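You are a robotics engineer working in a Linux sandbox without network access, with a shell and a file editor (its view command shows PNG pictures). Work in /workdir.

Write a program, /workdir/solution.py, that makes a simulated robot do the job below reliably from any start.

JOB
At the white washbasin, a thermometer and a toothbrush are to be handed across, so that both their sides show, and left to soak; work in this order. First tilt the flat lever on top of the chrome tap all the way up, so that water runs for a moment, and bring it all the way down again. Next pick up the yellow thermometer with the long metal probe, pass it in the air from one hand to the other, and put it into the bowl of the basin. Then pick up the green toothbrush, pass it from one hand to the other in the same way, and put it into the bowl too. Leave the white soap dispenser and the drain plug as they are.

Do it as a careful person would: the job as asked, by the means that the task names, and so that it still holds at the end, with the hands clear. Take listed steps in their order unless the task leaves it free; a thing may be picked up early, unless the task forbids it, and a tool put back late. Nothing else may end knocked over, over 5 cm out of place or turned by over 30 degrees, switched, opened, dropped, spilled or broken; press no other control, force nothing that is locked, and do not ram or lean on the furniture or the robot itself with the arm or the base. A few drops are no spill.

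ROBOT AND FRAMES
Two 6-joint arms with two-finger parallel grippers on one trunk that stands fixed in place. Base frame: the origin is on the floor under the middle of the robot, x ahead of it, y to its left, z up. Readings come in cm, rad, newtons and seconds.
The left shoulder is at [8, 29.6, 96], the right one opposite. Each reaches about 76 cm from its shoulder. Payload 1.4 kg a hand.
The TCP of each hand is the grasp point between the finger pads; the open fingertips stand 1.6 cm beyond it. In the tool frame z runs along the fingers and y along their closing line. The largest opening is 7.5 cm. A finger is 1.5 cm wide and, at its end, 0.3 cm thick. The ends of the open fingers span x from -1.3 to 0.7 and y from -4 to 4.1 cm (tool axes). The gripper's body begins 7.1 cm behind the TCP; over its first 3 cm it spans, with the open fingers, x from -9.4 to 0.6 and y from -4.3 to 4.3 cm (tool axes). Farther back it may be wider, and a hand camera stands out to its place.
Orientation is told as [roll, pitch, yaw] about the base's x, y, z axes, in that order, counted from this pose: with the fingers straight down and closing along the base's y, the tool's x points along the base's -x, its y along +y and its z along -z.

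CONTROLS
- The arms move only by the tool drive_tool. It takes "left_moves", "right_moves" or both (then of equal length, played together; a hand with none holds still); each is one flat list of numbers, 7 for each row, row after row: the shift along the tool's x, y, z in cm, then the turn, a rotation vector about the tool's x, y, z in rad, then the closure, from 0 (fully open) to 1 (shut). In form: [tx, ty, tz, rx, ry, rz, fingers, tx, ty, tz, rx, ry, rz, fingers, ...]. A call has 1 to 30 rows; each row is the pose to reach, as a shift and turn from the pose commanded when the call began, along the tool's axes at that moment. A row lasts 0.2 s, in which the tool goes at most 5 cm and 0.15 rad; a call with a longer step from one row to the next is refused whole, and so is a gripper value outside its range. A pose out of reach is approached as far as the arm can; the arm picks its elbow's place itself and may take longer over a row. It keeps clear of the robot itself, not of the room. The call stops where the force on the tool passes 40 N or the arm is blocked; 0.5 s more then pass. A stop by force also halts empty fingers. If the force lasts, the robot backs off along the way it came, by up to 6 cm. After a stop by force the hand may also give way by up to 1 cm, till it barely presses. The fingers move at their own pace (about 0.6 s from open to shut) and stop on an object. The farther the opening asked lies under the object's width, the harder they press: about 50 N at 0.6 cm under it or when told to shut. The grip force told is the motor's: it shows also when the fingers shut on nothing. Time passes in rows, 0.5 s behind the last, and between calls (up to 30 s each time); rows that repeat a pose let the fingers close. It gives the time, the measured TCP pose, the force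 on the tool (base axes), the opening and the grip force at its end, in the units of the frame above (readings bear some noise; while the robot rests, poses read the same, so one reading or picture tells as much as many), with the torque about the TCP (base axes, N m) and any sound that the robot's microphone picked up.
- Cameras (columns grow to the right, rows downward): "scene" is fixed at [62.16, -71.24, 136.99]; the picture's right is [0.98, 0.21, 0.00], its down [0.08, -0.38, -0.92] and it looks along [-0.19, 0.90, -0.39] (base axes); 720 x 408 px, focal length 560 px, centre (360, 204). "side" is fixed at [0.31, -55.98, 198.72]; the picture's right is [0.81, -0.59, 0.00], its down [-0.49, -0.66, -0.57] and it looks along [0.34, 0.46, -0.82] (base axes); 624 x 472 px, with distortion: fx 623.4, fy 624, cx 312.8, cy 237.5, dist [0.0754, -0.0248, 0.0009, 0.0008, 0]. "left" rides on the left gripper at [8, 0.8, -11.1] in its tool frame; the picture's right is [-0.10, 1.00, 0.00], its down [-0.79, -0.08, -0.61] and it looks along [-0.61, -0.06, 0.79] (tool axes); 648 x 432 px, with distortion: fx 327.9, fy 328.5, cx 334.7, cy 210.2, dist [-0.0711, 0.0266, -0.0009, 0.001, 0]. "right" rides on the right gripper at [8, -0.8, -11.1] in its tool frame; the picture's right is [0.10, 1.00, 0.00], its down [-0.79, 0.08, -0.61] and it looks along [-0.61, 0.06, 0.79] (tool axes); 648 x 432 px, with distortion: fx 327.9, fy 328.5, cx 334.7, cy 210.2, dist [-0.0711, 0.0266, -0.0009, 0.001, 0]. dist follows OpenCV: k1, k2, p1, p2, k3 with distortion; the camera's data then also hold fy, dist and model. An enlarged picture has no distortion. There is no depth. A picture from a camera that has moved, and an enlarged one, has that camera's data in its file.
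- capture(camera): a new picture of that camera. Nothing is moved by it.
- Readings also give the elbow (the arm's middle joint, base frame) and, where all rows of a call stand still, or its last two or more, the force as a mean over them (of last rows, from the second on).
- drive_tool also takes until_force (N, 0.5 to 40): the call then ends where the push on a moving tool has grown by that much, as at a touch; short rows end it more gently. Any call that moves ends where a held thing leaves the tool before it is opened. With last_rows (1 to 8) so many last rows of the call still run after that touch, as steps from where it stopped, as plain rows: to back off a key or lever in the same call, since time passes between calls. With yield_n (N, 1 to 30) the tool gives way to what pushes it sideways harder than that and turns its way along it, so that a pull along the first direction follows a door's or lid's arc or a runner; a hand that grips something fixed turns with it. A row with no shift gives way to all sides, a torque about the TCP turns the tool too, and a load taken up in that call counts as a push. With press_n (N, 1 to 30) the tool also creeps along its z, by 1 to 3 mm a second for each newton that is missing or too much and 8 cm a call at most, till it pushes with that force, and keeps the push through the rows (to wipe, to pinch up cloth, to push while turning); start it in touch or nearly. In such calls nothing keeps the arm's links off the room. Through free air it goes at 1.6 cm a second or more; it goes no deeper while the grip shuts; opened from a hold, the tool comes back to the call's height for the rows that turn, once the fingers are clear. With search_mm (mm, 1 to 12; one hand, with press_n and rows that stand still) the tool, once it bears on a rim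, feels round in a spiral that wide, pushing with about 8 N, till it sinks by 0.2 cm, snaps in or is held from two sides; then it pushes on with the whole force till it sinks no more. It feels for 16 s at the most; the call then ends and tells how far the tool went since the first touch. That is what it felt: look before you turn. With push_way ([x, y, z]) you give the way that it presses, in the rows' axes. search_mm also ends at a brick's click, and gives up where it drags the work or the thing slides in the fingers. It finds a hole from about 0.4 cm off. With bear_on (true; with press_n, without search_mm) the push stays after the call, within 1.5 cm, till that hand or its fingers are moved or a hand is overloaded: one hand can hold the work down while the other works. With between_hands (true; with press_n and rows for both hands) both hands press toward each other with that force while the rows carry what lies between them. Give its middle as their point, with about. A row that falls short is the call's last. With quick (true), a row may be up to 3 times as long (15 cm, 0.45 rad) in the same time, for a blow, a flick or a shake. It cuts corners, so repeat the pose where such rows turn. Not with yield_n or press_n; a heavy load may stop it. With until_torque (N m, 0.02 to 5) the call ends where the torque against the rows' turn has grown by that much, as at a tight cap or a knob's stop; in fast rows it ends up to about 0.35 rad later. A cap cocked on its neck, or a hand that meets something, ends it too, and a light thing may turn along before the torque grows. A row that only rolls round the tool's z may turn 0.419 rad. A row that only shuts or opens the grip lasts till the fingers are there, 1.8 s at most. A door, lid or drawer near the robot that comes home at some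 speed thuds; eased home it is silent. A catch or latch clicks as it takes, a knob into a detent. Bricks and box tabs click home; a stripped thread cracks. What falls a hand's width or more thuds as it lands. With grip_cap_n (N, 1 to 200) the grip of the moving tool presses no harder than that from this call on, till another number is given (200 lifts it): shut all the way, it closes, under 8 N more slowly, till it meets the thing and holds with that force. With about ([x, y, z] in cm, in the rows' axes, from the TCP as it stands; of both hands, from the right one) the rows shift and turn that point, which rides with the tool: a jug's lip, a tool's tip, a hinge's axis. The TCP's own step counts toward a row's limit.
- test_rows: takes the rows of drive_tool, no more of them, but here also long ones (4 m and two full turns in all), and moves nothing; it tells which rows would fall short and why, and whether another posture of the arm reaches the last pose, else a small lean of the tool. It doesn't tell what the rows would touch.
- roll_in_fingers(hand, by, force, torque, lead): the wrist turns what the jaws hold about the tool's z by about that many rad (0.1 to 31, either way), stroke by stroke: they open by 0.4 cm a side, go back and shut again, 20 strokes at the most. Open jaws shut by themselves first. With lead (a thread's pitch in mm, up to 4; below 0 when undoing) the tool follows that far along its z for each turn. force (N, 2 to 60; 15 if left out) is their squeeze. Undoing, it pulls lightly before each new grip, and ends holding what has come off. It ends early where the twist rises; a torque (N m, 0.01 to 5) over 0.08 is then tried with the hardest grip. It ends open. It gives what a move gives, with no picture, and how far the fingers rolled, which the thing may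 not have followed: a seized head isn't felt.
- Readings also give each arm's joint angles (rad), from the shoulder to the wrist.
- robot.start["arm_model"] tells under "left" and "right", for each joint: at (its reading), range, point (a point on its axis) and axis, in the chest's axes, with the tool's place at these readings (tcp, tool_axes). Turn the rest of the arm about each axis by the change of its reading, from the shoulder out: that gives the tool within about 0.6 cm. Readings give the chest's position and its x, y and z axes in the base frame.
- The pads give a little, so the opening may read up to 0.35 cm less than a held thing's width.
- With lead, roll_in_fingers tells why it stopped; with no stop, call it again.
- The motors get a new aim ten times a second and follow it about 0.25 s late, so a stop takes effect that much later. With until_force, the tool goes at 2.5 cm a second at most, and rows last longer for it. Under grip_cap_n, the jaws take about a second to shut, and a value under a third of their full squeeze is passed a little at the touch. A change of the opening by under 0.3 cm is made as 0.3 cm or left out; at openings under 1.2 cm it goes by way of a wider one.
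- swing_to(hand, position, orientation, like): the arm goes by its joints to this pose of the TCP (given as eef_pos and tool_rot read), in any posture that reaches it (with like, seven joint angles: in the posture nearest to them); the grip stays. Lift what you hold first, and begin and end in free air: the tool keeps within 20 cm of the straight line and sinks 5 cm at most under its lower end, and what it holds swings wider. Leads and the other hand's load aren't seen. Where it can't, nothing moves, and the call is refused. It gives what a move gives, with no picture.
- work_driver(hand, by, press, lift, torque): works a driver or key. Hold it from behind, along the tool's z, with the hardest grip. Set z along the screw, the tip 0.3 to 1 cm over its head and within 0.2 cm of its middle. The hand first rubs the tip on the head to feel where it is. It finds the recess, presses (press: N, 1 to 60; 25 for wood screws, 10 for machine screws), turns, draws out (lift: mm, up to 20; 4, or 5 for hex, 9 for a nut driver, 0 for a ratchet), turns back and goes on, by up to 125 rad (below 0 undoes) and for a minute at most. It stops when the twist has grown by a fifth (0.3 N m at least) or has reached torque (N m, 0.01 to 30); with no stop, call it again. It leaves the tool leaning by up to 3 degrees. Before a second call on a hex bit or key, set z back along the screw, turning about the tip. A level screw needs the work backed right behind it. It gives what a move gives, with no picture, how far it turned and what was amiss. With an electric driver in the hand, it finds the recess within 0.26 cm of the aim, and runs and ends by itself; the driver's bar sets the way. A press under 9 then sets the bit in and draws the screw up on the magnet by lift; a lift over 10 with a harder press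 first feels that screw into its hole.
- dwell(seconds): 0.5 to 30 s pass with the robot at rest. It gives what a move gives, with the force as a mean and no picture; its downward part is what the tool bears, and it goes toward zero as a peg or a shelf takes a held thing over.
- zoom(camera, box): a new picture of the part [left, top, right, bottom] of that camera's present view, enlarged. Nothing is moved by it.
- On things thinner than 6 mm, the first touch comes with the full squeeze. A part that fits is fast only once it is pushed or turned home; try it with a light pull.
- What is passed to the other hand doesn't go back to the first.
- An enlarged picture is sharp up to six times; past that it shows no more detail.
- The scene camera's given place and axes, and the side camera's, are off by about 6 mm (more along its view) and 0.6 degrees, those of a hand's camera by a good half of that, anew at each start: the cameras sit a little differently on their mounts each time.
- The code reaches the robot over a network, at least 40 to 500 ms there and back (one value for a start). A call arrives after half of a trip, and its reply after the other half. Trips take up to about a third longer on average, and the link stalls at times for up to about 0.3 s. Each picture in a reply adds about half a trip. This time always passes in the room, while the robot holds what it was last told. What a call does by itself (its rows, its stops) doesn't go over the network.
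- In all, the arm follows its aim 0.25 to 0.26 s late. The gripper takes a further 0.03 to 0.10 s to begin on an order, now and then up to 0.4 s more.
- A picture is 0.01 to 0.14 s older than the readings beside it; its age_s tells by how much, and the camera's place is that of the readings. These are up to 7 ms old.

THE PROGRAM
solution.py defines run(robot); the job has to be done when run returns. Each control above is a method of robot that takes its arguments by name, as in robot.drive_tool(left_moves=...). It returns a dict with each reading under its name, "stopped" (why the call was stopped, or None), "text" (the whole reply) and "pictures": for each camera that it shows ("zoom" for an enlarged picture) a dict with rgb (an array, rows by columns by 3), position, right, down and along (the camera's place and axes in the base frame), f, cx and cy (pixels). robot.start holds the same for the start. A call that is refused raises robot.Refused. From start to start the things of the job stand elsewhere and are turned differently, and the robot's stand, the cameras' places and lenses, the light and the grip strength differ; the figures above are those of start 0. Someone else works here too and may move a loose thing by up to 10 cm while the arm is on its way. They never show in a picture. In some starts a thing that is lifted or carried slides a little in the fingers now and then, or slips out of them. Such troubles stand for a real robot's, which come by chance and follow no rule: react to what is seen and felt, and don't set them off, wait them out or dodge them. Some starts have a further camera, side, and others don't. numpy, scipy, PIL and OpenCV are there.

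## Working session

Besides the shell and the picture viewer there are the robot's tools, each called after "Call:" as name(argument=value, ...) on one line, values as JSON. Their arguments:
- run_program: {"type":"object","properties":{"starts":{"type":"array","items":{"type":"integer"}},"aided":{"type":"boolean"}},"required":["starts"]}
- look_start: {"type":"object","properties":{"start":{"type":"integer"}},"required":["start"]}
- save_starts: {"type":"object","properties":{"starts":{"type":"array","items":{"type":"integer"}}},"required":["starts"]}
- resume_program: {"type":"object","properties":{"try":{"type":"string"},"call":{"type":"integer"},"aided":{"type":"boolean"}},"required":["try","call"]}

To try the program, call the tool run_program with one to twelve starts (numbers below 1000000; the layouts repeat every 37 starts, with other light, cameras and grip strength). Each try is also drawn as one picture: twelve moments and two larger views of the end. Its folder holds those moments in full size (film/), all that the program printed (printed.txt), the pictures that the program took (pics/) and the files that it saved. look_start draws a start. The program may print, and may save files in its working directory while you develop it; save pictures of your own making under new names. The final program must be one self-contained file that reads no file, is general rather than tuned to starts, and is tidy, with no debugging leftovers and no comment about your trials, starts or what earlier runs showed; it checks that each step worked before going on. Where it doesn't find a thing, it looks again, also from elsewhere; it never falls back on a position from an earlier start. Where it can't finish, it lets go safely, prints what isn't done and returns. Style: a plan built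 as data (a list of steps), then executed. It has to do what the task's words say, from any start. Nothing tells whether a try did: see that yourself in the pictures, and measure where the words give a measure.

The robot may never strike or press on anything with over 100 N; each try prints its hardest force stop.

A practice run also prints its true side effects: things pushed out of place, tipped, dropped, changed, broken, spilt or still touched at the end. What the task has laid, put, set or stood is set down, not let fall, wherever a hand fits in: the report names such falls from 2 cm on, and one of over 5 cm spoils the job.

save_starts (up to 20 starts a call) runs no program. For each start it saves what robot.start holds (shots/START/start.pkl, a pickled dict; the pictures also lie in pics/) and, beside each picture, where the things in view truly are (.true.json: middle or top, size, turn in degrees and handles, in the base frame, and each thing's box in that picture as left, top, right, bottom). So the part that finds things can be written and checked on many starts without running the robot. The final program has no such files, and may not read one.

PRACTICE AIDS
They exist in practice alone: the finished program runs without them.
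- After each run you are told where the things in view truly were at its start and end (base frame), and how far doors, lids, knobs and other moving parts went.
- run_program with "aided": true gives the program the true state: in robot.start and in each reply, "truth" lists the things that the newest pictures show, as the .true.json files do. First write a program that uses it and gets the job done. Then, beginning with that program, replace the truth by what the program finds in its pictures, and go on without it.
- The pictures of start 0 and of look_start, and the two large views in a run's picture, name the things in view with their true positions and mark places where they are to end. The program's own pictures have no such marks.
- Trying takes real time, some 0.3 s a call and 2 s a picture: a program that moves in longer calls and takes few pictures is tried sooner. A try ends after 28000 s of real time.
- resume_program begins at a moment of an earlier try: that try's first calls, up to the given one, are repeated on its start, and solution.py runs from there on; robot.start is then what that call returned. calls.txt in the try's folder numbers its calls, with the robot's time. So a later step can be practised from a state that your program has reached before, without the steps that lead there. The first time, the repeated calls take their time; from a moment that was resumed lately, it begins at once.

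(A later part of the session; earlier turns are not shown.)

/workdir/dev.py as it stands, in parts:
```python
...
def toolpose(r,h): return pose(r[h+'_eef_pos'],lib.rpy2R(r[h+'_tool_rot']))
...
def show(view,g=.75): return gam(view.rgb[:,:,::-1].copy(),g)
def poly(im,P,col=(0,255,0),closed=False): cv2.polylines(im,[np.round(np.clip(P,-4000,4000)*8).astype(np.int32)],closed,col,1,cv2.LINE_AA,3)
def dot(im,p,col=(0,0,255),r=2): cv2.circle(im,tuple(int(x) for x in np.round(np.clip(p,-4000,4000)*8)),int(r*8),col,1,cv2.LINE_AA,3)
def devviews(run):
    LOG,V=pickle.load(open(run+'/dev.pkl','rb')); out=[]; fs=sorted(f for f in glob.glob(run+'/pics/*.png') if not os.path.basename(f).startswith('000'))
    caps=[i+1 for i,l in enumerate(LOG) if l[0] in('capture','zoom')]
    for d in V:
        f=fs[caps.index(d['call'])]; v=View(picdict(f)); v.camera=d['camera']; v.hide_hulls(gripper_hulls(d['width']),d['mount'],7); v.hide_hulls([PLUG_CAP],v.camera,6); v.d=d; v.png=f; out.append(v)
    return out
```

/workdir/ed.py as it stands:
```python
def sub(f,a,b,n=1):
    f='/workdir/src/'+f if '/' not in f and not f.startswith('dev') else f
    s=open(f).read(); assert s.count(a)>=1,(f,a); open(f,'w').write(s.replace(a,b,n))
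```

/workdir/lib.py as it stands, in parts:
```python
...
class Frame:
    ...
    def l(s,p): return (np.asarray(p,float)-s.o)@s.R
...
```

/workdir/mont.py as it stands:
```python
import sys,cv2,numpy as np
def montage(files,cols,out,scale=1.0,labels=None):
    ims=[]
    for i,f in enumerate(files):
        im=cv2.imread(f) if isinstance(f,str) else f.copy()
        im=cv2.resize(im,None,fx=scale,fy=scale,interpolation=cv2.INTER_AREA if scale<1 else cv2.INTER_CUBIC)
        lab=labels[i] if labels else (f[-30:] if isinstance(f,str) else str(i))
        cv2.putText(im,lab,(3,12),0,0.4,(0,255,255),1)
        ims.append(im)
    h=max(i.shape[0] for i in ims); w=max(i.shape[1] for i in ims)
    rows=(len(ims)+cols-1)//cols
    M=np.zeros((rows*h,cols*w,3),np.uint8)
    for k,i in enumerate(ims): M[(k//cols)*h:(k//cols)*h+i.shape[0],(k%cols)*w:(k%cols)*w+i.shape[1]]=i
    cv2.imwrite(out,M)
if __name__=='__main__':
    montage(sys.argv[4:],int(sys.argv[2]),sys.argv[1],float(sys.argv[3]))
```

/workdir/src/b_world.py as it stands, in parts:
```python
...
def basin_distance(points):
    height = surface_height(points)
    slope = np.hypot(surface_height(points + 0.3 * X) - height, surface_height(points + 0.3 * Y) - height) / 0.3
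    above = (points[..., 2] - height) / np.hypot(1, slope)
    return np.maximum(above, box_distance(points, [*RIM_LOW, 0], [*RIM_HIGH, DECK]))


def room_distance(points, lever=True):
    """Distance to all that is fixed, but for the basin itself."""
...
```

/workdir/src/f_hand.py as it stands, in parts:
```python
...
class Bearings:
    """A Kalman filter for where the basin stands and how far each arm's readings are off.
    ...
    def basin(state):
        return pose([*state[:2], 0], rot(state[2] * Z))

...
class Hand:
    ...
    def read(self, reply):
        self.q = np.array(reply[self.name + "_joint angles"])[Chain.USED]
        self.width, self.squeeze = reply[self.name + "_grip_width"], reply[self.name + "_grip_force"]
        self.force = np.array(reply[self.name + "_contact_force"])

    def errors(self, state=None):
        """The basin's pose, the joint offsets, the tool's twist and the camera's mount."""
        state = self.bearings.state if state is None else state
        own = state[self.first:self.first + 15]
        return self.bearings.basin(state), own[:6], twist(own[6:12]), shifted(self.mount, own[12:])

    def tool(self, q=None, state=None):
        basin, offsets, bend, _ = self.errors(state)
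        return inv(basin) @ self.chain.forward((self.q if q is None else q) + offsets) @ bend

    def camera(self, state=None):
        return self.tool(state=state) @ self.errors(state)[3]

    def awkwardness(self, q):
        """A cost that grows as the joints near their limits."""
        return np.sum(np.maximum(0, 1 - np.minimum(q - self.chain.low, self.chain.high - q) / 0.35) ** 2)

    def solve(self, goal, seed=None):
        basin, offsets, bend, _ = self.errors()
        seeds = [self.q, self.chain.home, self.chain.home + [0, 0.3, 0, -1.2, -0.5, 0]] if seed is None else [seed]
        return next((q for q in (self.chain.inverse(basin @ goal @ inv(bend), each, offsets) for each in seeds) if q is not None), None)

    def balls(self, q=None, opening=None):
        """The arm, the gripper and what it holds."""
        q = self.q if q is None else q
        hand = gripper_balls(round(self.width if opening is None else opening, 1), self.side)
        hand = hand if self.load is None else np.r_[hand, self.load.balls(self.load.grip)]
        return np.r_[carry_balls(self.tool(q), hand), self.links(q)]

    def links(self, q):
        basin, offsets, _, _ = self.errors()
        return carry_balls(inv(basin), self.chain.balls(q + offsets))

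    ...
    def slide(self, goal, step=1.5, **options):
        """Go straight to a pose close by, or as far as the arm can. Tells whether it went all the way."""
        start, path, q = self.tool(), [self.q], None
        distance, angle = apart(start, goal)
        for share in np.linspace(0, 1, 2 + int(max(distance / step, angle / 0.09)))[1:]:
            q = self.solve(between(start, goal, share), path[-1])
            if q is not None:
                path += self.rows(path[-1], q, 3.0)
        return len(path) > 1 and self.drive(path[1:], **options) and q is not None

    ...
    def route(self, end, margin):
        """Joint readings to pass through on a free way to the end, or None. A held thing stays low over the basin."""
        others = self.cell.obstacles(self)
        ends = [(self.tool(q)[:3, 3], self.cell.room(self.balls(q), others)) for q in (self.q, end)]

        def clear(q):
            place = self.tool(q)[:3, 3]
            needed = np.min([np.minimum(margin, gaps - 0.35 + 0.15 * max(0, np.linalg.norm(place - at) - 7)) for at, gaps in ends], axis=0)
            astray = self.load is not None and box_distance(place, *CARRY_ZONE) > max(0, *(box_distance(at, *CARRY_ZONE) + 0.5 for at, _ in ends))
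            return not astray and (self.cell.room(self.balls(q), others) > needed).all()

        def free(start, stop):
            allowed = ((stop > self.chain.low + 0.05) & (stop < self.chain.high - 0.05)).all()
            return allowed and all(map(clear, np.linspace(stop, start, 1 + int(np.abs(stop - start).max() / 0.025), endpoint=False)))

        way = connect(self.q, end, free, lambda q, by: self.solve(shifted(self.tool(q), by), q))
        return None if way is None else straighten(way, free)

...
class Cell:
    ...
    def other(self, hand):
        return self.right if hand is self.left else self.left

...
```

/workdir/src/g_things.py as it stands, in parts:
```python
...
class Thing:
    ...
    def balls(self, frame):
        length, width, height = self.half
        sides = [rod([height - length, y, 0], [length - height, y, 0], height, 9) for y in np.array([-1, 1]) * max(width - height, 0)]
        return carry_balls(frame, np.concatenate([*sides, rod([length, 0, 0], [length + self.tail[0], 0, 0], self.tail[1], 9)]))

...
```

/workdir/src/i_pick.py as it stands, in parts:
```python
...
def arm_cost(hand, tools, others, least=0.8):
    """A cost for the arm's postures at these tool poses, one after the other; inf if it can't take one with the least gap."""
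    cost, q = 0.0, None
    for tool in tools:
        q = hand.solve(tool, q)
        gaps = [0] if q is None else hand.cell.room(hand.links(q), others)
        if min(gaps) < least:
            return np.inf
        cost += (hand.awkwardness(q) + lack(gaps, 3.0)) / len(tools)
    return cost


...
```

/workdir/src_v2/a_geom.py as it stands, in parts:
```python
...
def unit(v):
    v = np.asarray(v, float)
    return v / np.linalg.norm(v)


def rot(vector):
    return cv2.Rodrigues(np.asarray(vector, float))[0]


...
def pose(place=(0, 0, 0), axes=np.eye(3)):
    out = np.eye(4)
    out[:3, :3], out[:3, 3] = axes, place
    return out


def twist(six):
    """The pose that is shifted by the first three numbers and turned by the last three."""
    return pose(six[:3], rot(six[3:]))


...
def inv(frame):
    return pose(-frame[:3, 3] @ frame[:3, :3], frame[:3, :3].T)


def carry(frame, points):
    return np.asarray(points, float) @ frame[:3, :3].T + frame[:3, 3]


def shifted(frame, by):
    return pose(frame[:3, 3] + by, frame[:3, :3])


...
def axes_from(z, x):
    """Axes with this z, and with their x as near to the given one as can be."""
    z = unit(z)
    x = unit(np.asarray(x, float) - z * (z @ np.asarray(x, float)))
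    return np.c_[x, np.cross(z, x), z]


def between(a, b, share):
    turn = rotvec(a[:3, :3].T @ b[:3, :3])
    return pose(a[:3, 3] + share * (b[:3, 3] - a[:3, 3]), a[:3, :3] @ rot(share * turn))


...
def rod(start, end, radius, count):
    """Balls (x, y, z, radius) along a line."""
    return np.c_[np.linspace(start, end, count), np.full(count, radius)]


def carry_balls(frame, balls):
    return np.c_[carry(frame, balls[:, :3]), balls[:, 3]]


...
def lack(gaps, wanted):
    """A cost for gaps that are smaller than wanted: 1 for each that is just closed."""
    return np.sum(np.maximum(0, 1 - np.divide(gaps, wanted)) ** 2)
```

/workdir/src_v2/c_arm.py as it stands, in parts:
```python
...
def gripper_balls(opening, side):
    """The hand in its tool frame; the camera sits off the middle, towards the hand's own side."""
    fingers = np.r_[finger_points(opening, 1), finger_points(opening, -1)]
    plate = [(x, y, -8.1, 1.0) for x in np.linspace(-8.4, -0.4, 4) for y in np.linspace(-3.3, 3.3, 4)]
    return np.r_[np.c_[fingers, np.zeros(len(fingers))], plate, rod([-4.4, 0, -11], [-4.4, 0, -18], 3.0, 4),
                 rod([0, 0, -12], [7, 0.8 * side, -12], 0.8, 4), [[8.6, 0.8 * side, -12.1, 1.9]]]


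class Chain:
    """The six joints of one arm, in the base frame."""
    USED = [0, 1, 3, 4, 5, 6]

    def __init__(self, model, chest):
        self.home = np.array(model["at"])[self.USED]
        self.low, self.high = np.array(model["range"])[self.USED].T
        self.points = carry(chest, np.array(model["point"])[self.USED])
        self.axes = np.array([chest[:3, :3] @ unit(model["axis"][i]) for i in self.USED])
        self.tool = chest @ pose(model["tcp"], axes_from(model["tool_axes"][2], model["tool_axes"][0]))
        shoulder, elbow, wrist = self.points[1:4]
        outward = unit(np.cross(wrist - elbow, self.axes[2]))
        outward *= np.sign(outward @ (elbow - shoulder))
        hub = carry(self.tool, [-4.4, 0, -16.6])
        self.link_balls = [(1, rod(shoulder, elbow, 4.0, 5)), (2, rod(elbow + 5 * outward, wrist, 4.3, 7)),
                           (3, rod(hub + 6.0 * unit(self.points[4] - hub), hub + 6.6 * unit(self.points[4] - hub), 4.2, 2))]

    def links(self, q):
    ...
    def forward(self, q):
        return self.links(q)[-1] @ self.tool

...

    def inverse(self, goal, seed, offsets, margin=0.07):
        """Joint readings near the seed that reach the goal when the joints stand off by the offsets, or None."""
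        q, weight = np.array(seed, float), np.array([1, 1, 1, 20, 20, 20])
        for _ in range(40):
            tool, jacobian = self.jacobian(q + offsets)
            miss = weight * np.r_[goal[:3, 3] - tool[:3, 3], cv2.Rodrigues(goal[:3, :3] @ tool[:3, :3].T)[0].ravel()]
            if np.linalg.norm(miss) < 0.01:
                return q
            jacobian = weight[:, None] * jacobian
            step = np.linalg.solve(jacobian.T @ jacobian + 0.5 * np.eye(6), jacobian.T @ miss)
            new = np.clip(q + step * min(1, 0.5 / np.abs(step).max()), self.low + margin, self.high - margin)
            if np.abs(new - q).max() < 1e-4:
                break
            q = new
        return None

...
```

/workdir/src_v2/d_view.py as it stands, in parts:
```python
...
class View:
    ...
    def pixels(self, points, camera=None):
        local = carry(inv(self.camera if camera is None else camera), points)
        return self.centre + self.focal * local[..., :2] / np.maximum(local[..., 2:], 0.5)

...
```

```bash
cd /workdir && for s in 1 5 6 7 56; do echo "== $s"; grep -A40 "DROP at" runs/013_start$s/dbg.txt | grep -v "look\|grip\|fit" | head -22 | cut -c1-150; done
```

```text
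== 1
DROP at [-15.82   7.35  88.96] 83
  RAISED Setback('the toothbrush slipped out of the fingers') 
STEP make_safe call 85 t 201.9
STEP pick_up toothbrush call 87 t 207.6
    spot toothbrush [-16.2   1.7  76.4] 123 v0.2 err [ 0.23 -0.44 -0.17] yaw 1 tilt 91
  plan_pick 1.1s ('[3.4 0.  1.2] x[ 0.84 -0.   -0.54] z[-0.54  0.   -0.84]', np.float64(3.2))
    spot thermometer [-26.4  -5.8  77. ] 96 v10.4 err [-1.26 -0.23 -0.12] yaw 0 tilt 174
    spot toothbrush [-17.6   2.5  76.4] 121 v0.4 err [-1.05  0.34  0.01] yaw -1 tilt 91
  close_in left False
  plan_pick 1.7s ('[3.4 0.  1. ] x[ 0.84  0.   -0.54] z[-0.54 -0.   -0.84]', np.float64(3.2))
    spot thermometer [-26.2  -5.8  77.1] 96 v11.2 err [-1.04 -0.21 -0.  ] yaw 0 tilt 174
    spot toothbrush [-17.5   2.5  76.4] 120 v1.5 err [-0.92  0.42  0.06] yaw -2 tilt 91
    spot thermometer [-26.   -5.7  77. ] 96 v12.0 err [-0.9  -0.18 -0.12] yaw 0 tilt 174
    spot toothbrush [-17.4   2.8  76.3] 120 v2.6 err [-0.82  0.63  0.03] yaw -2 tilt 91
  close_in left True
  take_up left True
STEP pass_across toothbrush call 104 t 237.9
  plan_pass 0.7s [-22.1   4.7  95.1] x[-0.9   0.43 -0.02] z[-0.43 -0.9   0.01]
STEP lay_in_bowl toothbrush call 117 t 272.6
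== 5
DROP at [-9.67 18.72 90.06] 36
  RAISED Setback('the thermometer slipped out of the fingers') 
STEP make_safe call 38 t 82.8
STEP pick_up thermometer call 40 t 87.5
    spot thermometer [-16.    3.5  76.6] -102 v1.2 err [-0.14  0.01  0.04] yaw -3 tilt 2
    spot toothbrush [-4.1 10.5 86.2] 87 v7.5 err [ 0.75  0.04 -0.46] yaw -3 tilt 0
  plan_pick 4.9s ('[-2.3 -0.2  1.2] x[-0.93  0.09 -0.36] z[ 0.37  0.22 -0.9 ]', np.float64(4.2))
    spot thermometer [-16.2   3.5  76.7] -100 v2.3 err [-0.2  -0.02  0.49] yaw -1 tilt 2
    spot thermometer [-16.2   3.6  76.6] -99 v3.4 err [-0.09  0.03  0.06] yaw -0 tilt 2
  close_in left True
  take_up left True
STEP pass_across thermometer call 52 t 115.8
  plan_pass 0.4s [-24.9   4.7  95. ] x[-0.92  0.39  0.01] z[-0.39 -0.92 -0.  ]
   ! 53 None ['the left forearm leant on something, up to 10 N']
STEP lay_in_bowl thermometer call 68 t 148.9
  plan_lay 6.7s [-25.    5.1  76.6] x[-0.   -1.   -0.02] z[-0.   -0.02  1.  ]
== 6
DROP at [-25.62  11.16  81.93] 93
  RAISED Setback('the toothbrush slipped out of the fingers') 
STEP make_safe call 95 t 252.0
STEP pick_up toothbrush call 97 t 258.4
    spot thermometer [-24.1  -2.7  77. ] 75 v10.0 err [ 0.07 -0.02  0.23] yaw 1 tilt 174
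    spot toothbrush [-23.6   7.2  76.4] -106 v1.9 err [ 0.53  0.15 -0.11] yaw -2 tilt 79
  plan_pick 1.5s ('[ 3.  -0.1  1.1] x[ 0.98  0.02 -0.17] z[-0.17  0.1  -0.98]', np.float64(2.6))
    spot thermometer [-24.2  -2.7  77. ] 75 v10.3 err [ 0.05 -0.07  0.27] yaw 1 tilt 174
    spot toothbrush [-23.8   7.2  76.8] -104 v2.8 err [0.36 0.14 0.17] yaw -0 tilt 79
    spot thermometer [-24.3  -3.   77. ] 74 v10.6 err [-0.04 -0.31  0.22] yaw 0 tilt 174
    spot toothbrush [-23.9   7.1  76.8] -104 v3.5 err [ 0.28 -0.03  0.13] yaw -0 tilt 79
  close_in right True
  take_up right True
STEP pass_across toothbrush call 114 t 287.7
STEP lay_in_bowl toothbrush call 114 t 287.7
  plan_lay 2.7s [-27.2   1.3  77.1] x[ 0.26  0.97 -0.02] z[0.01 0.02 1.  ]
    spot thermometer [-24.   -2.8  76.7] 76 v10.7 err [ 0.13 -0.11  0.09] yaw 2 tilt 174
    spot thermometer [-24.   -2.7  76.7] 77 v10.9 err [ 0.12 -0.04  0.07] yaw 3 tilt 174
    spot toothbrush [-26.3   1.1  77.1] 79 v4.3 err [-0.06  0.05  0.52] yaw 0 tilt 92
STEP stand_back call 124 t 315.7
END 126 324.8
== 7
DROP at [-14.76  18.27  99.11] 51
  RAISED Setback('the thermometer slipped out of the fingers') 
STEP make_safe call 53 t 106.4
STEP pick_up thermometer call 55 t 111.5
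    spot thermometer [-15.2   5.5  76.5] -101 v1.2 err [ 0.25  0.08 -0.03] yaw -1 tilt 3
    spot toothbrush [-4.2 12.3 86.2] 88 v8.9 err [ 0.63  0.02 -0.38] yaw -2 tilt 0
  plan_pick 9.1s ('[ 1.5 -0.2  1.4] x[-0.93  0.09 -0.36] z[ 0.37  0.22 -0.9 ]', np.float64(4.2))
    spot thermometer [-15.2   5.2  76.9] -100 v2.2 err [ 0.35 -0.28  0.43] yaw -0 tilt 3
    spot thermometer [-15.5   5.2  76.9] -100 v3.2 err [ 0.04 -0.23  0.36] yaw -0 tilt 3
  close_in left True
  take_up left True
STEP pass_across thermometer call 69 t 144.1
  plan_pass 0.9s [-22.1   1.7  95. ] x[-0.93  0.37 -0.  ] z[-0.37 -0.93  0.  ]
   ! 70 stopped in row 30 (left hand): the held thing left the tool; the commanded pose is now the measured one ['the left forearm leant on something,
  RAISED Setback('the thermometer slipped out of the fingers') 
STEP make_safe call 70 t 154.9
STEP pick_up thermometer call 72 t 162.7
    spot toothbrush [-4.1 12.2 86.2] 89 v10.4 err [ 0.65 -0.04 -0.38] yaw -1 tilt 0
    spot toothbrush [-4.6 11.5 86.3] 90 v11.0 err [ 0.11 -0.77 -0.31] yaw -0 tilt 0
    spot thermometer [-24.5   2.9  78.6] -31 v0.9 err [-0.79  0.42  1.25] yaw 1 tilt 3
    spot toothbrush [-4.2 11.5 86.3] 89 v11.8 err [ 0.55 -0.79 -0.33] yaw -1 tilt 0
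  plan_pick 4.1s ('[ 1.7  0.3 -0.3] x[-0.93 -0.09 -0.36] z[ 0.37 -0.22 -0.9 ]', np.float64(4.8))
== 56
DROP at [-27.64  -8.15  82.43] 88
  RAISED Setback('the toothbrush slipped out of the fingers') 
STEP make_safe call 90 t 258.8
STEP pick_up toothbrush call 92 t 266.8
    spot thermometer [-24.6   4.9  76.9] -89 v8.1 err [ 0.05 -0.01 -0.04] yaw -1 tilt 175
    spot toothbrush [-25.3  -7.   76.8] 100 v1.9 err [ 0.34 -0.31  0.06] yaw 1 tilt 73
  plan_pick 2.2s ('[-2.1 -0.   1.2] x[ 0.93 -0.   -0.37] z[-0.37 -0.   -0.93]', np.float64(3.2))
    spot toothbrush [-25.4  -7.1  76.8] 99 v2.1 err [ 0.27 -0.47  0.13] yaw 0 tilt 73
    spot toothbrush [-25.4  -7.3  76.8] 99 v2.3 err [ 0.28 -0.68  0.15] yaw 0 tilt 73
  close_in right True
  take_up right True
STEP pass_across toothbrush call 108 t 299.4
STEP lay_in_bowl toothbrush call 108 t 299.4
  plan_lay 3.0s [-28.   -2.8  76.9] x[0. 1. 0.] z[ 0. -0.  1.]
    spot toothbrush [-27.1  -2.3  76.9] 89 v2.4 err [ 0.12 -0.24  0.13] yaw 0 tilt 67
STEP stand_back call 117 t 320.1
END 119 332.0
```

```bash
cd /workdir && cat > t40.py <<'E'
"""t40.py RUN HAND CALL: joints and link clearance along the commanded rows"""
from dev import *
import sys
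run=sys.argv[1]; h=sys.argv[2]; want=int(sys.argv[3]); s=int(run.split('start')[1]); o='left' if h=='right' else 'right'
LOG,V=pickle.load(open(run+'/dev.pkl','rb')); st=pickle.load(open(f'shots/{s%37}/start.pkl','rb')); cmd=toolpose(st,h)
CH={k:Chain(st['arm_model'][k],pose(st['chest position'],np.array(st['chest axes']).T)) for k in (h,o)}; ch=CH[h]; first=3 if h=='left' else 18
q=np.array(st[h+'_joint angles'])[Chain.USED]
for i,(c,arg,r,state,_) in enumerate(LOG):
    if h+'_moves' in arg:
        rows=np.reshape(arg[h+'_moves'],(-1,7))
        if i+1==want:
            Bp=Bearings.basin(state); own=state[first:first+15]; print('from',q, r['text'][:0])
            for row in rows[::int(sys.argv[4]) if len(sys.argv)>4 else 1]:
                q=ch.inverse(cmd@twist(row[:6]),q,0,0); T=inv(Bp)@ch.forward(q+own[:6])@twist(own[6:12]); l=carry_balls(inv(Bp),ch.balls(q+own[:6]))
                d=np.minimum(basin_distance(l[:,:3]),room_distance(l[:,:3]))-l[:,3]; k=d.argmin()
                print(T[:3,3].round(1),'q',q,f'{d[k]:.1f} b{k}',l[k,:3].round())
            print('end ',np.array(r[h+'_joint angles'])[Chain.USED],r[h+'_contact_force'],[l for l in r['text'].split('\n') if 'leant' in l or 'stopped' in l])
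        cmd=cmd@twist(rows[-1,:6]); q=np.array(r[h+'_joint angles'])[Chain.USED]
        if r['stopped']: cmd=toolpose(r,h)
E
python3 t40.py runs/013_start5 left 53 2; python3 t40.py runs/013_start7 left 70 2;  python3 t40.py runs/013_start64 right 40 4; python3 t40.py runs/013_start64 right 42
```

```text
from [ 0.67  1.09  0.9   0.84  1.69 -0.31] 
[-14.1   8.   81.1] q [ 0.67  1.05  0.92  0.79  1.67 -0.27] 0.9 b13 [-16.   4. 100.]
[-14.6   7.6  79.7] q [ 0.66  1.06  0.96  0.72  1.64 -0.19] -0.0 b13 [-16.   4.  99.]
[-15.1   6.8  79.5] q [ 0.66  1.05  0.99  0.65  1.61 -0.12] -0.1 b13 [-16.   4.  99.]
[-15.8   5.5  79.4] q [ 0.65  1.03  1.05  0.54  1.57 -0.01] -0.1 b13 [-16.   4.  99.]
[-16.8   3.9  79.6] q [0.64 1.01 1.12 0.39 1.52 0.14] 0.1 b13 [-15.   5. 100.]
[-17.8   2.5  80.1] q [0.64 0.99 1.2  0.24 1.46 0.29] 0.6 b13 [-15.   5. 100.]
[-18.7   1.3  81. ] q [0.63 0.97 1.27 0.09 1.41 0.44] 1.3 b13 [-15.   6. 100.]
[-19.6   0.4  82.2] q [ 0.62  0.95  1.35 -0.05  1.35  0.59] 2.2 b13 [-14.   7. 100.]
[-20.5  -0.1  83.7] q [ 0.62  0.92  1.42 -0.2   1.29  0.74] 3.2 b13 [-14.   8. 100.]
[-21.3  -0.3  85.4] q [ 0.61  0.9   1.5  -0.35  1.24  0.89] 4.5 b13 [-14.  10. 101.]
[-22.1  -0.1  87.4] q [ 0.6   0.88  1.57 -0.5   1.18  1.04] 5.9 b12 [-14.  11. 100.]
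[-22.8   0.6  89.4] q [ 0.59  0.86  1.64 -0.65  1.13  1.19] 6.9 b11 [-16.  21.  97.]
[-23.5   1.6  91.5] q [ 0.59  0.84  1.72 -0.79  1.07  1.33] 6.4 b11 [-15.  23.  96.]
[-24.2   3.1  93.5] q [ 0.58  0.82  1.79 -0.94  1.02  1.48] 5.8 b11 [-15.  24.  96.]
[-24.7   4.5  95.1] q [ 0.57  0.8   1.85 -1.06  0.97  1.6 ] 5.5 b11 [-15.  25.  95.]
end  [ 0.58  0.82  1.86 -1.07  0.97  1.61] [4.4, -3.7, -3.7] ['the left forearm leant on something, up to 10 N']
from [ 0.71  1.25  0.61  0.95  1.73 -0.37] 
[-16.3   3.9  81.2] q [ 0.71  1.21  0.65  0.85  1.69 -0.3 ] 2.8 b12 [-19.   2. 100.]
[-16.6   3.   79.9] q [ 0.69  1.16  0.8   0.68  1.63 -0.17] 1.4 b12 [-18.   2.  99.]
[-17.1   1.5  80.4] q [ 0.67  1.11  0.92  0.51  1.57 -0.05] 1.1 b12 [-17.   3. 100.]
[-17.6   0.3  81.2] q [0.66 1.06 1.04 0.34 1.51 0.08] 1.1 b12 [-17.   4. 100.]
[-18.1  -0.6  82.3] q [0.64 1.01 1.16 0.16 1.44 0.21] 1.7 b12 [-16.   5. 101.]
[-18.6  -1.   83.8] q [ 0.63  0.96  1.28 -0.01  1.38  0.34] 2.8 b12 [-15.   7. 101.]
[-19.1  -1.   85.6] q [ 0.61  0.91  1.4  -0.19  1.32  0.46] 4.4 b12 [-15.   9. 102.]
[-19.5  -0.7  87.1] q [ 0.6   0.87  1.49 -0.32  1.28  0.56] 5.8 b12 [-14.  10. 102.]
[-19.6  -0.6  87.6] q [ 0.6   0.86  1.52 -0.36  1.26  0.59] 6.3 b12 [-14.  11. 102.]
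[-20.   -0.6  87.6] q [ 0.59  0.87  1.54 -0.43  1.23  0.69] 6.3 b12 [-14.  11. 102.]
[-20.6  -0.7  88.6] q [ 0.58  0.89  1.57 -0.56  1.16  0.88] 6.8 b12 [-13.  12. 101.]
[-21.1  -0.4  90.3] q [ 0.56  0.9   1.61 -0.69  1.09  1.07] 6.5 b11 [-15.  21.  97.]
[-21.5   0.2  91.9] q [ 0.55  0.9   1.64 -0.82  1.02  1.26] 5.5 b11 [-14.  22.  96.]
[-21.9   1.3  93.6] q [ 0.53  0.91  1.68 -0.96  0.95  1.45] 4.6 b11 [-14.  23.  95.]
[-22.    1.8  94.3] q [ 0.53  0.92  1.69 -1.02  0.92  1.54] 4.2 b11 [-14.  23.  94.]
end  [ 0.53  0.92  1.7  -1.    0.94  1.53] [-1.8, 0.9, 0.7] ['the left forearm leant on something, up to 26 N', 'stopped in row 30 (left hand): the held thing left the tool; the commanded pose is now the measured one']
from [ 0.05  0.23  1.32  1.08  1.17 -0.62] 
[-31.3  -0.6 104.6] q [ 0.04  0.26  1.37  0.96  1.13 -0.52] 23.3 b13 [-35.  -5. 124.]
[-26.7  -2.2 100.7] q [ 0.01  0.32  1.56  0.53  1.01 -0.14] 19.8 b13 [-34.  -7. 118.]
[-24.   -2.4  97.6] q [-0.01  0.38  1.75  0.1   0.9   0.24] 18.6 b13 [-34.  -8. 113.]
[-23.4  -1.4  95.6] q [-0.03  0.44  1.95 -0.34  0.78  0.62] 16.7 b11 [-43.  -1. 106.]
[-24.8   1.   94.5] q [-0.06  0.5   2.14 -0.77  0.66  1.  ] 12.1 b11 [-45.   1. 101.]
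[-27.9   4.5  94.2] q [-0.08  0.56  2.33 -1.2   0.54  1.38] 10.0 b11 [-48.   3.  96.]
[-29.9   6.6  94.4] q [-0.09  0.59  2.43 -1.42  0.48  1.57] 10.1 b11 [-50.   5.  94.]
end  [-0.09  0.58  2.42 -1.41  0.49  1.57] [0.5, 0.2, 1.7] []
from [-0.09  0.58  2.42 -1.41  0.49  1.57] 
[-31.4   6.8  95.1] q [-0.14  0.56  2.46 -1.44  0.44  1.57] 11.3 b11 [-51.   5.  95.]
[-32.8   6.4  95. ] q [-0.18  0.55  2.48 -1.45  0.4   1.56] 12.3 b11 [-52.   4.  95.]
[-34.3   6.1  95. ] q [-0.22  0.54  2.51 -1.46  0.36  1.56] 13.3 b11 [-54.   4.  95.]
[-35.7   5.8  95. ] q [-0.27  0.53  2.53 -1.47  0.31  1.55] 14.4 b11 [-55.   4.  95.]
[-35.7   5.8  95. ] q [-0.27  0.53  2.53 -1.47  0.31  1.55] 14.4 b11 [-55.   4.  95.]
end  [-0.26  0.54  2.52 -1.45  0.32  1.55] [2.4, -0.1, -2.7] []
```

```bash
cd /workdir && cat > t41.py <<'E'
"""t41.py RUN calls: the other arm's balls drawn into a hand's picture"""
from dev import *
import sys
ims=[]
for a in sys.argv[1:]:
    if a.startswith('runs'):
        run=a; s=int(run.split('start')[1]); LOG,V=pickle.load(open(run+'/dev.pkl','rb')); st=pickle.load(open(f'shots/{s%37}/start.pkl','rb')); vs=devviews(run); continue
    v=[v for v in vs if v.d['call']==int(a)][0]; o='left' if v.d['hand']=='right' else 'right'; first=3 if o=='left' else 18
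    ch=Chain(st['arm_model'][o],pose(st['chest position'],np.array(st['chest axes']).T)); state=LOG[int(a)][3]
    r=[l[2] for l in LOG[:int(a)] if o+'_joint angles' in l[2]][-1]; q=np.array(r[o+'_joint angles'])[Chain.USED]+state[first:first+6]; B=inv(Bearings.basin(state))
    im=show(v,.55); k=1.3; im=cv2.resize(im,None,fx=k,fy=k)
    for balls,col in ((carry_balls(B,ch.balls(q)),(0,255,0)),(carry_balls(B@ch.forward(q),gripper_balls(4.,1 if o=='left' else -1))[-9:],(0,255,255))):
        for b in balls:
            d=b[:3]-v.camera[:3,3]
            if d@v.camera[:3,2]<6: continue
            R=axes_from(d,X+.1*Y); t=np.linspace(0,6.3,40); poly(im,k*v.pixels(b[:3]+b[3]*(np.outer(np.cos(t),R[:,0])+np.outer(np.sin(t),R[:,1]))),col)
    F=ch.links(q)
    for j in (3,4,5):
        p=carry(B@F[j],ch.points[j]); ax=(B@F[j])[:3,:3]@ch.axes[j]; poly(im,k*v.pixels(np.array([p-4*ax,p+4*ax])),(0,0,255)); dot(im,k*v.pixels(p))
    ims.append(im)
montage(ims,2,'v/a.png',1,['']*len(ims))
E
python3 t41.py runs/012_start64 78 85 53 runs/013_start64 41; python3 - <<'E'
exec(open('/workdir/dev.py').read())
st=pickle.load(open('shots/0/start.pkl','rb')); ch=Chain(st['arm_model']['left'],pose(st['chest position'],np.array(st['chest axes']).T))
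print(ch.home); print(carry(inv(ch.tool),ch.points)); print(ch.axes@ch.tool[:3,:3]); print(carry_balls(inv(ch.tool),ch.balls(ch.home)))
E
```

```text
[0.2  0.46 1.63 1.04 1.56 0.2 ]
[[ 32.85   7.8   -3.56]
 [ 30.87   7.36  -7.64]
 [ 19.3    4.79 -31.22]
 [ -4.39  -0.05 -24.03]
 [ -8.27  -0.8  -16.63]
 [ -4.4   -0.   -13.1 ]]
[[ 0.    0.01  1.  ]
 [-0.2   0.98 -0.01]
 [-0.2   0.98 -0.01]
 [-0.2   0.98 -0.01]
 [-0.98 -0.2   0.  ]
 [ 0.   -0.   -1.  ]]
[[ 30.87   7.36  -7.64   4.  ]
 [ 27.98   6.71 -13.53   4.  ]
 [ 25.08   6.07 -19.43   4.  ]
 [ 22.19   5.43 -25.32   4.  ]
 [ 19.3    4.79 -31.22   4.  ]
 [ 17.91   4.47 -36.01   4.3 ]
 [ 14.19   3.72 -34.02   4.3 ]
 [ 10.48   2.96 -32.02   4.3 ]
 [  6.76   2.21 -30.02   4.3 ]
 [  3.04   1.46 -28.02   4.3 ]
 [ -0.68   0.7  -26.03   4.3 ]
 [ -4.39  -0.05 -24.03   4.3 ]
 [-10.27  -1.22 -16.64   4.2 ]
 [-10.86  -1.34 -16.64   4.2 ]]
```

View /workdir/v/a.png

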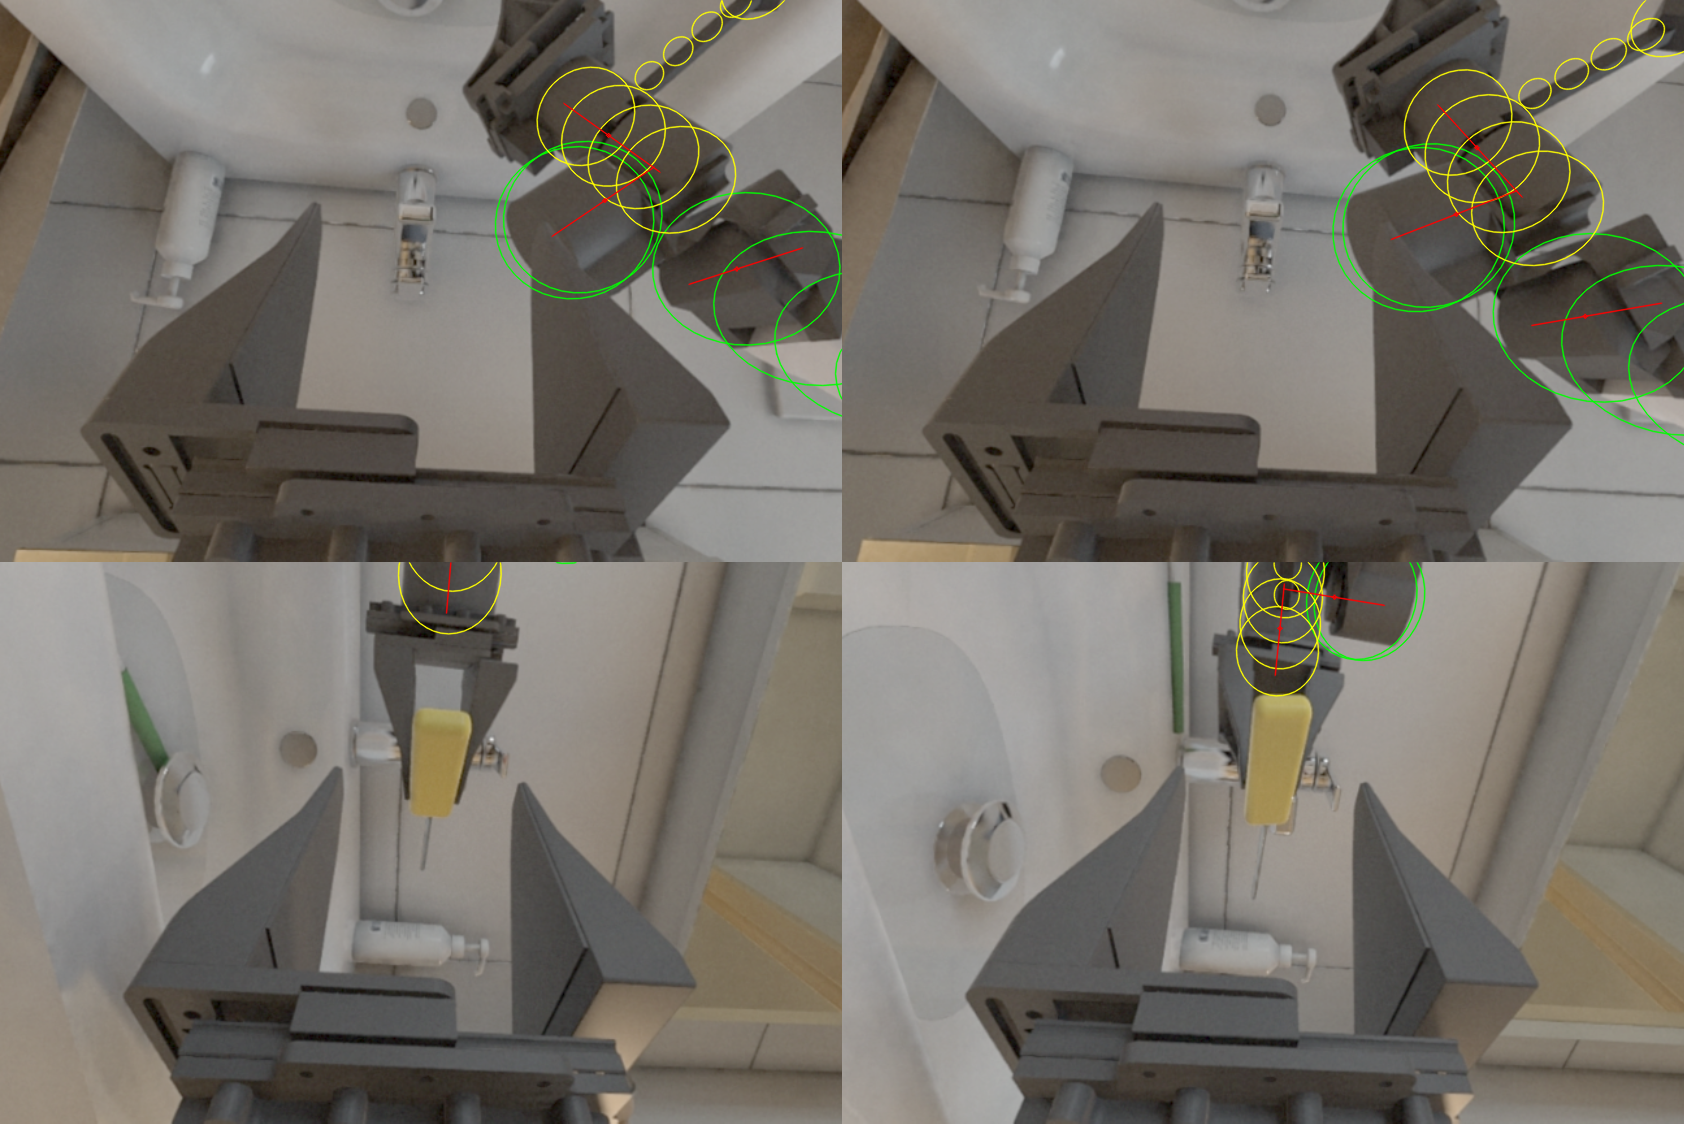

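```bash
cd /workdir && python3 - <<'E'
from ed import sub
s=open('src/c_arm.py').read()
a=s.index('    def inverse(self'); b=s.index('    def balls(self')
s=s[:a]+'''    def rough(self, goal):
        """The joint angles for a tool pose, as if the axes were exactly parallel or square to each other."""
        axes, (post, shoulder, elbow, wrist) = self.axes, self.points[:4]
        hub, motion = carry(self.tool, self.HUB), goal @ inv(self.tool)
        swing = angle_about(axes[0], hub - post, carry(motion, hub) - post)
        motion = pose(post, rot(-swing * axes[0])) @ pose(-post) @ motion
        last = motion[:3, :3] @ axes[5]
        fifth = np.cross(axes[1], last) * np.sign(np.linalg.det(axes[[1, 5, 4]]))
        pitch = angle_about(axes[1], axes[4], fifth)
        yaw = angle_about(unit(fifth), rot(pitch * axes[1]) @ axes[5], last)
        roll = angle_about(last, fifth, motion[:3, :3] @ axes[4])
        reach = carry(motion, hub) + rot(pitch * axes[1]) @ (wrist - hub) - shoulder
        upper, fore = elbow - shoulder, wrist - elbow
        cosine = (reach @ reach - upper @ upper - fore @ fore) / (2 * np.linalg.norm(upper) * np.linalg.norm(fore))
        bent = angle_about(axes[1], upper, fore)
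        bend = np.sign(bent) * np.arccos(np.clip(cosine, -1, 1)) - bent
        raised = angle_about(axes[1], upper + rot(bend * axes[1]) @ fore, reach)
        turns = np.array([swing, raised, bend, pitch - raised - bend, yaw, roll]) * np.sign(np.r_[1, axes[1:4] @ axes[1], 1, 1])
        return self.home + (turns + np.pi) % (2 * np.pi) - np.pi

    def inverse(self, goal, offsets, margin=0.07):
        """The joint readings that reach the goal when the joints stand off by the offsets, or None."""
        q = self.rough(goal) - offsets
        for _ in range(6):
            if self.leeway(q).min() < -0.1:
                break
            tool, jacobian = self.jacobian(q + offsets)
            miss = np.r_[goal[:3, 3] - tool[:3, 3], cv2.Rodrigues(goal[:3, :3] @ tool[:3, :3].T)[0].ravel()]
            if np.linalg.norm(miss[:3]) + 20 * np.linalg.norm(miss[3:]) < 0.01:
                return q if self.leeway(q).min() > margin else None
            q = q + np.clip(np.linalg.lstsq(jacobian, miss, rcond=None)[0], -0.3, 0.3)
        return None

    def leeway(self, q):
        return np.minimum(q - self.low, self.high - q)

'''+s[b:]
s=s.replace('''    USED = [0, 1, 3, 4, 5, 6]
''','''    USED = [0, 1, 3, 4, 5, 6]
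    HUB = [-4.4, 0, -16.6]  # where the last two axes meet, in the tool's frame
''')
s=s.replace('''        hub = carry(self.tool, [-4.4, 0, -16.6])
        self.link_balls = [(1, rod(shoulder, elbow, 4.0, 5)), (2, rod(elbow + 5 * outward, wrist, 4.3, 7)),
                           (3, rod(hub + 6.0 * unit(self.points[4] - hub), hub + 6.6 * unit(self.points[4] - hub), 4.2, 2))]
''','''        hub = carry(self.tool, self.HUB)
        motor = hub + 6.5 * unit(self.points[4] - hub)
        self.link_balls = [(1, rod(shoulder, elbow, 4.0, 5)), (2, rod(elbow + 5 * outward, wrist, 4.3, 7)), (3, rod(wrist, motor, 4.2, 4))]
''')
open('src/c_arm.py','w').write(s)
sub('a_geom.py','''def between(a''','''def angle_about(axis, a, b):
    """The turn about an axis that brings one vector round to another."""
    return np.arctan2(np.linalg.det([axis, a, b]), a @ b - (a @ axis) * (b @ axis))


def between(a''')
sub('f_hand.py','''np.minimum(q - self.chain.low, self.chain.high - q) / 0.35) ** 2)

    def solve(self, goal, seed=None):
        basin, offsets, bend, _ = self.errors()
        seeds = [self.q, self.chain.home, self.chain.home + [0, 0.3, 0, -1.2, -0.5, 0]] if seed is None else [seed]
        return next((q for q in (self.chain.inverse(basin @ goal @ inv(bend), each, offsets) for each in seeds) if q is not None), None)
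''','''self.chain.leeway(q) / 0.35) ** 2)

    def solve(self, goal):
        basin, offsets, bend, _ = self.errors()
        return self.chain.inverse(basin @ goal @ inv(bend), offsets)
''')
sub('f_hand.py','''        return np.sum(np.maximum(0, 1 - self.chain.leeway(q) / 0.35) ** 2)''','''        return lack(self.chain.leeway(q), 0.35)''')
sub('f_hand.py','self.solve(between(start, goal, share), path[-1])','self.solve(between(start, goal, share))')
sub('f_hand.py','self.solve(shifted(self.tool(q), by), q))','self.solve(shifted(self.tool(q), by)))')
sub('f_hand.py','''            allowed = ((stop > self.chain.low + 0.05) & (stop < self.chain.high - 0.05)).all()
''','''            allowed = self.chain.leeway(stop).min() > 0.05
''')
sub('i_pick.py','''    cost, q = 0.0, None
    for tool in tools:
        q = hand.solve(tool, q)''','''    cost = 0.0
    for q in map(hand.solve, tools):''')
E
cat > t42.py <<'E'
from dev import *
rng=np.random.default_rng(0)
for s in (0,5,27):
  st=pickle.load(open(f'shots/{s}/start.pkl','rb'))
  for h in ('left','right'):
    ch=Chain(st['arm_model'][h],pose(st['chest position'],np.array(st['chest axes']).T)); e=[];bad=[];t0=time.time()
    for _ in range(400):
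        q=rng.uniform(np.maximum(ch.low+.08,[-1,-.2,0,-9,.15,-9]),np.minimum(ch.high-.08,[1.5,1.6,2.8,9,2.9,9])); off=rng.normal(0,.03,6); g=ch.forward(q+off)
        if (carry(g,ch.HUB)-ch.points[0])[:2]@[np.cos(q[0]),np.sin(q[0])]<12: continue
        e.append(np.abs(ch.rough(g)-q-off).max()); r=ch.inverse(g,off)
        if r is None or np.abs(r-q).max()>.01: bad.append((q,r))
    print(s,h,len(e),np.percentile(e,[50,90,99,100]),len(bad),bad[:2],time.time()-t0)
E
python3 t42.py
```

```text
0 left 178 [0.   0.   0.05 0.18] 2 [(array([-0.08,  0.89,  0.16, -0.98,  1.63,  0.44]), array([-0.08,  0.8 ,  0.34, -1.07,  1.63,  0.44])), (array([-0.19,  0.38,  0.19,  0.59,  0.45, -1.79]), array([-0.19,  0.3 ,  0.35,  0.51,  0.45, -1.79]))] 0.29744434356689453
0 right 361 [0.   0.01 0.1  0.23] 16 [(array([-0.42,  0.98,  0.27, -0.62,  1.55,  1.24]), array([-0.42,  0.93,  0.36, -0.66,  1.55,  1.24])), (array([-0.12,  0.4 ,  0.13,  0.49,  1.49, -1.77]), array([-0.12,  0.28,  0.36,  0.37,  1.49, -1.77]))] 0.5288610458374023
5 left 167 [0.   0.   0.09 0.13] 3 [(array([ 0.35,  0.33,  0.21, -1.  ,  2.67,  0.3 ]), array([ 0.35,  0.31,  0.25, -1.02,  2.67,  0.3 ])), (array([-0.19,  1.2 ,  0.17, -0.43,  2.87, -0.41]), array([-0.19,  1.16,  0.25, -0.47,  2.87, -0.41]))] 0.29361939430236816
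5 right 374 [0.   0.   0.19 0.29] 11 [(array([-0.55,  1.07,  0.13,  0.3 ,  2.87, -0.85]), array([-0.55,  0.94,  0.41,  0.16,  2.87, -0.85])), (array([0.05, 1.47, 0.19, 0.65, 2.54, 1.04]), array([0.05, 1.4 , 0.34, 0.57, 2.54, 1.04]))] 0.536677360534668
27 left 181 [0.   0.   0.13 0.28] 7 [(array([-0.39,  0.77,  0.18,  0.63,  2.3 , -1.27]), array([-0.39,  0.75,  0.22,  0.61,  2.3 , -1.27])), (array([ 0.52,  0.98,  0.17,  0.5 ,  1.84, -0.8 ]), array([ 0.52,  0.9 ,  0.34,  0.42,  1.84, -0.8 ]))] 0.31035447120666504
27 right 374 [0.   0.01 0.24 0.31] 20 [(array([0.75, 1.13, 0.32, 0.86, 1.34, 1.96]), array([0.75, 1.14, 0.31, 0.87, 1.34, 1.96])), (array([0.01, 0.54, 0.13, 0.58, 1.35, 0.8 ]), array([0.01, 0.42, 0.36, 0.46, 1.35, 0.8 ]))] 0.5455472469329834
```

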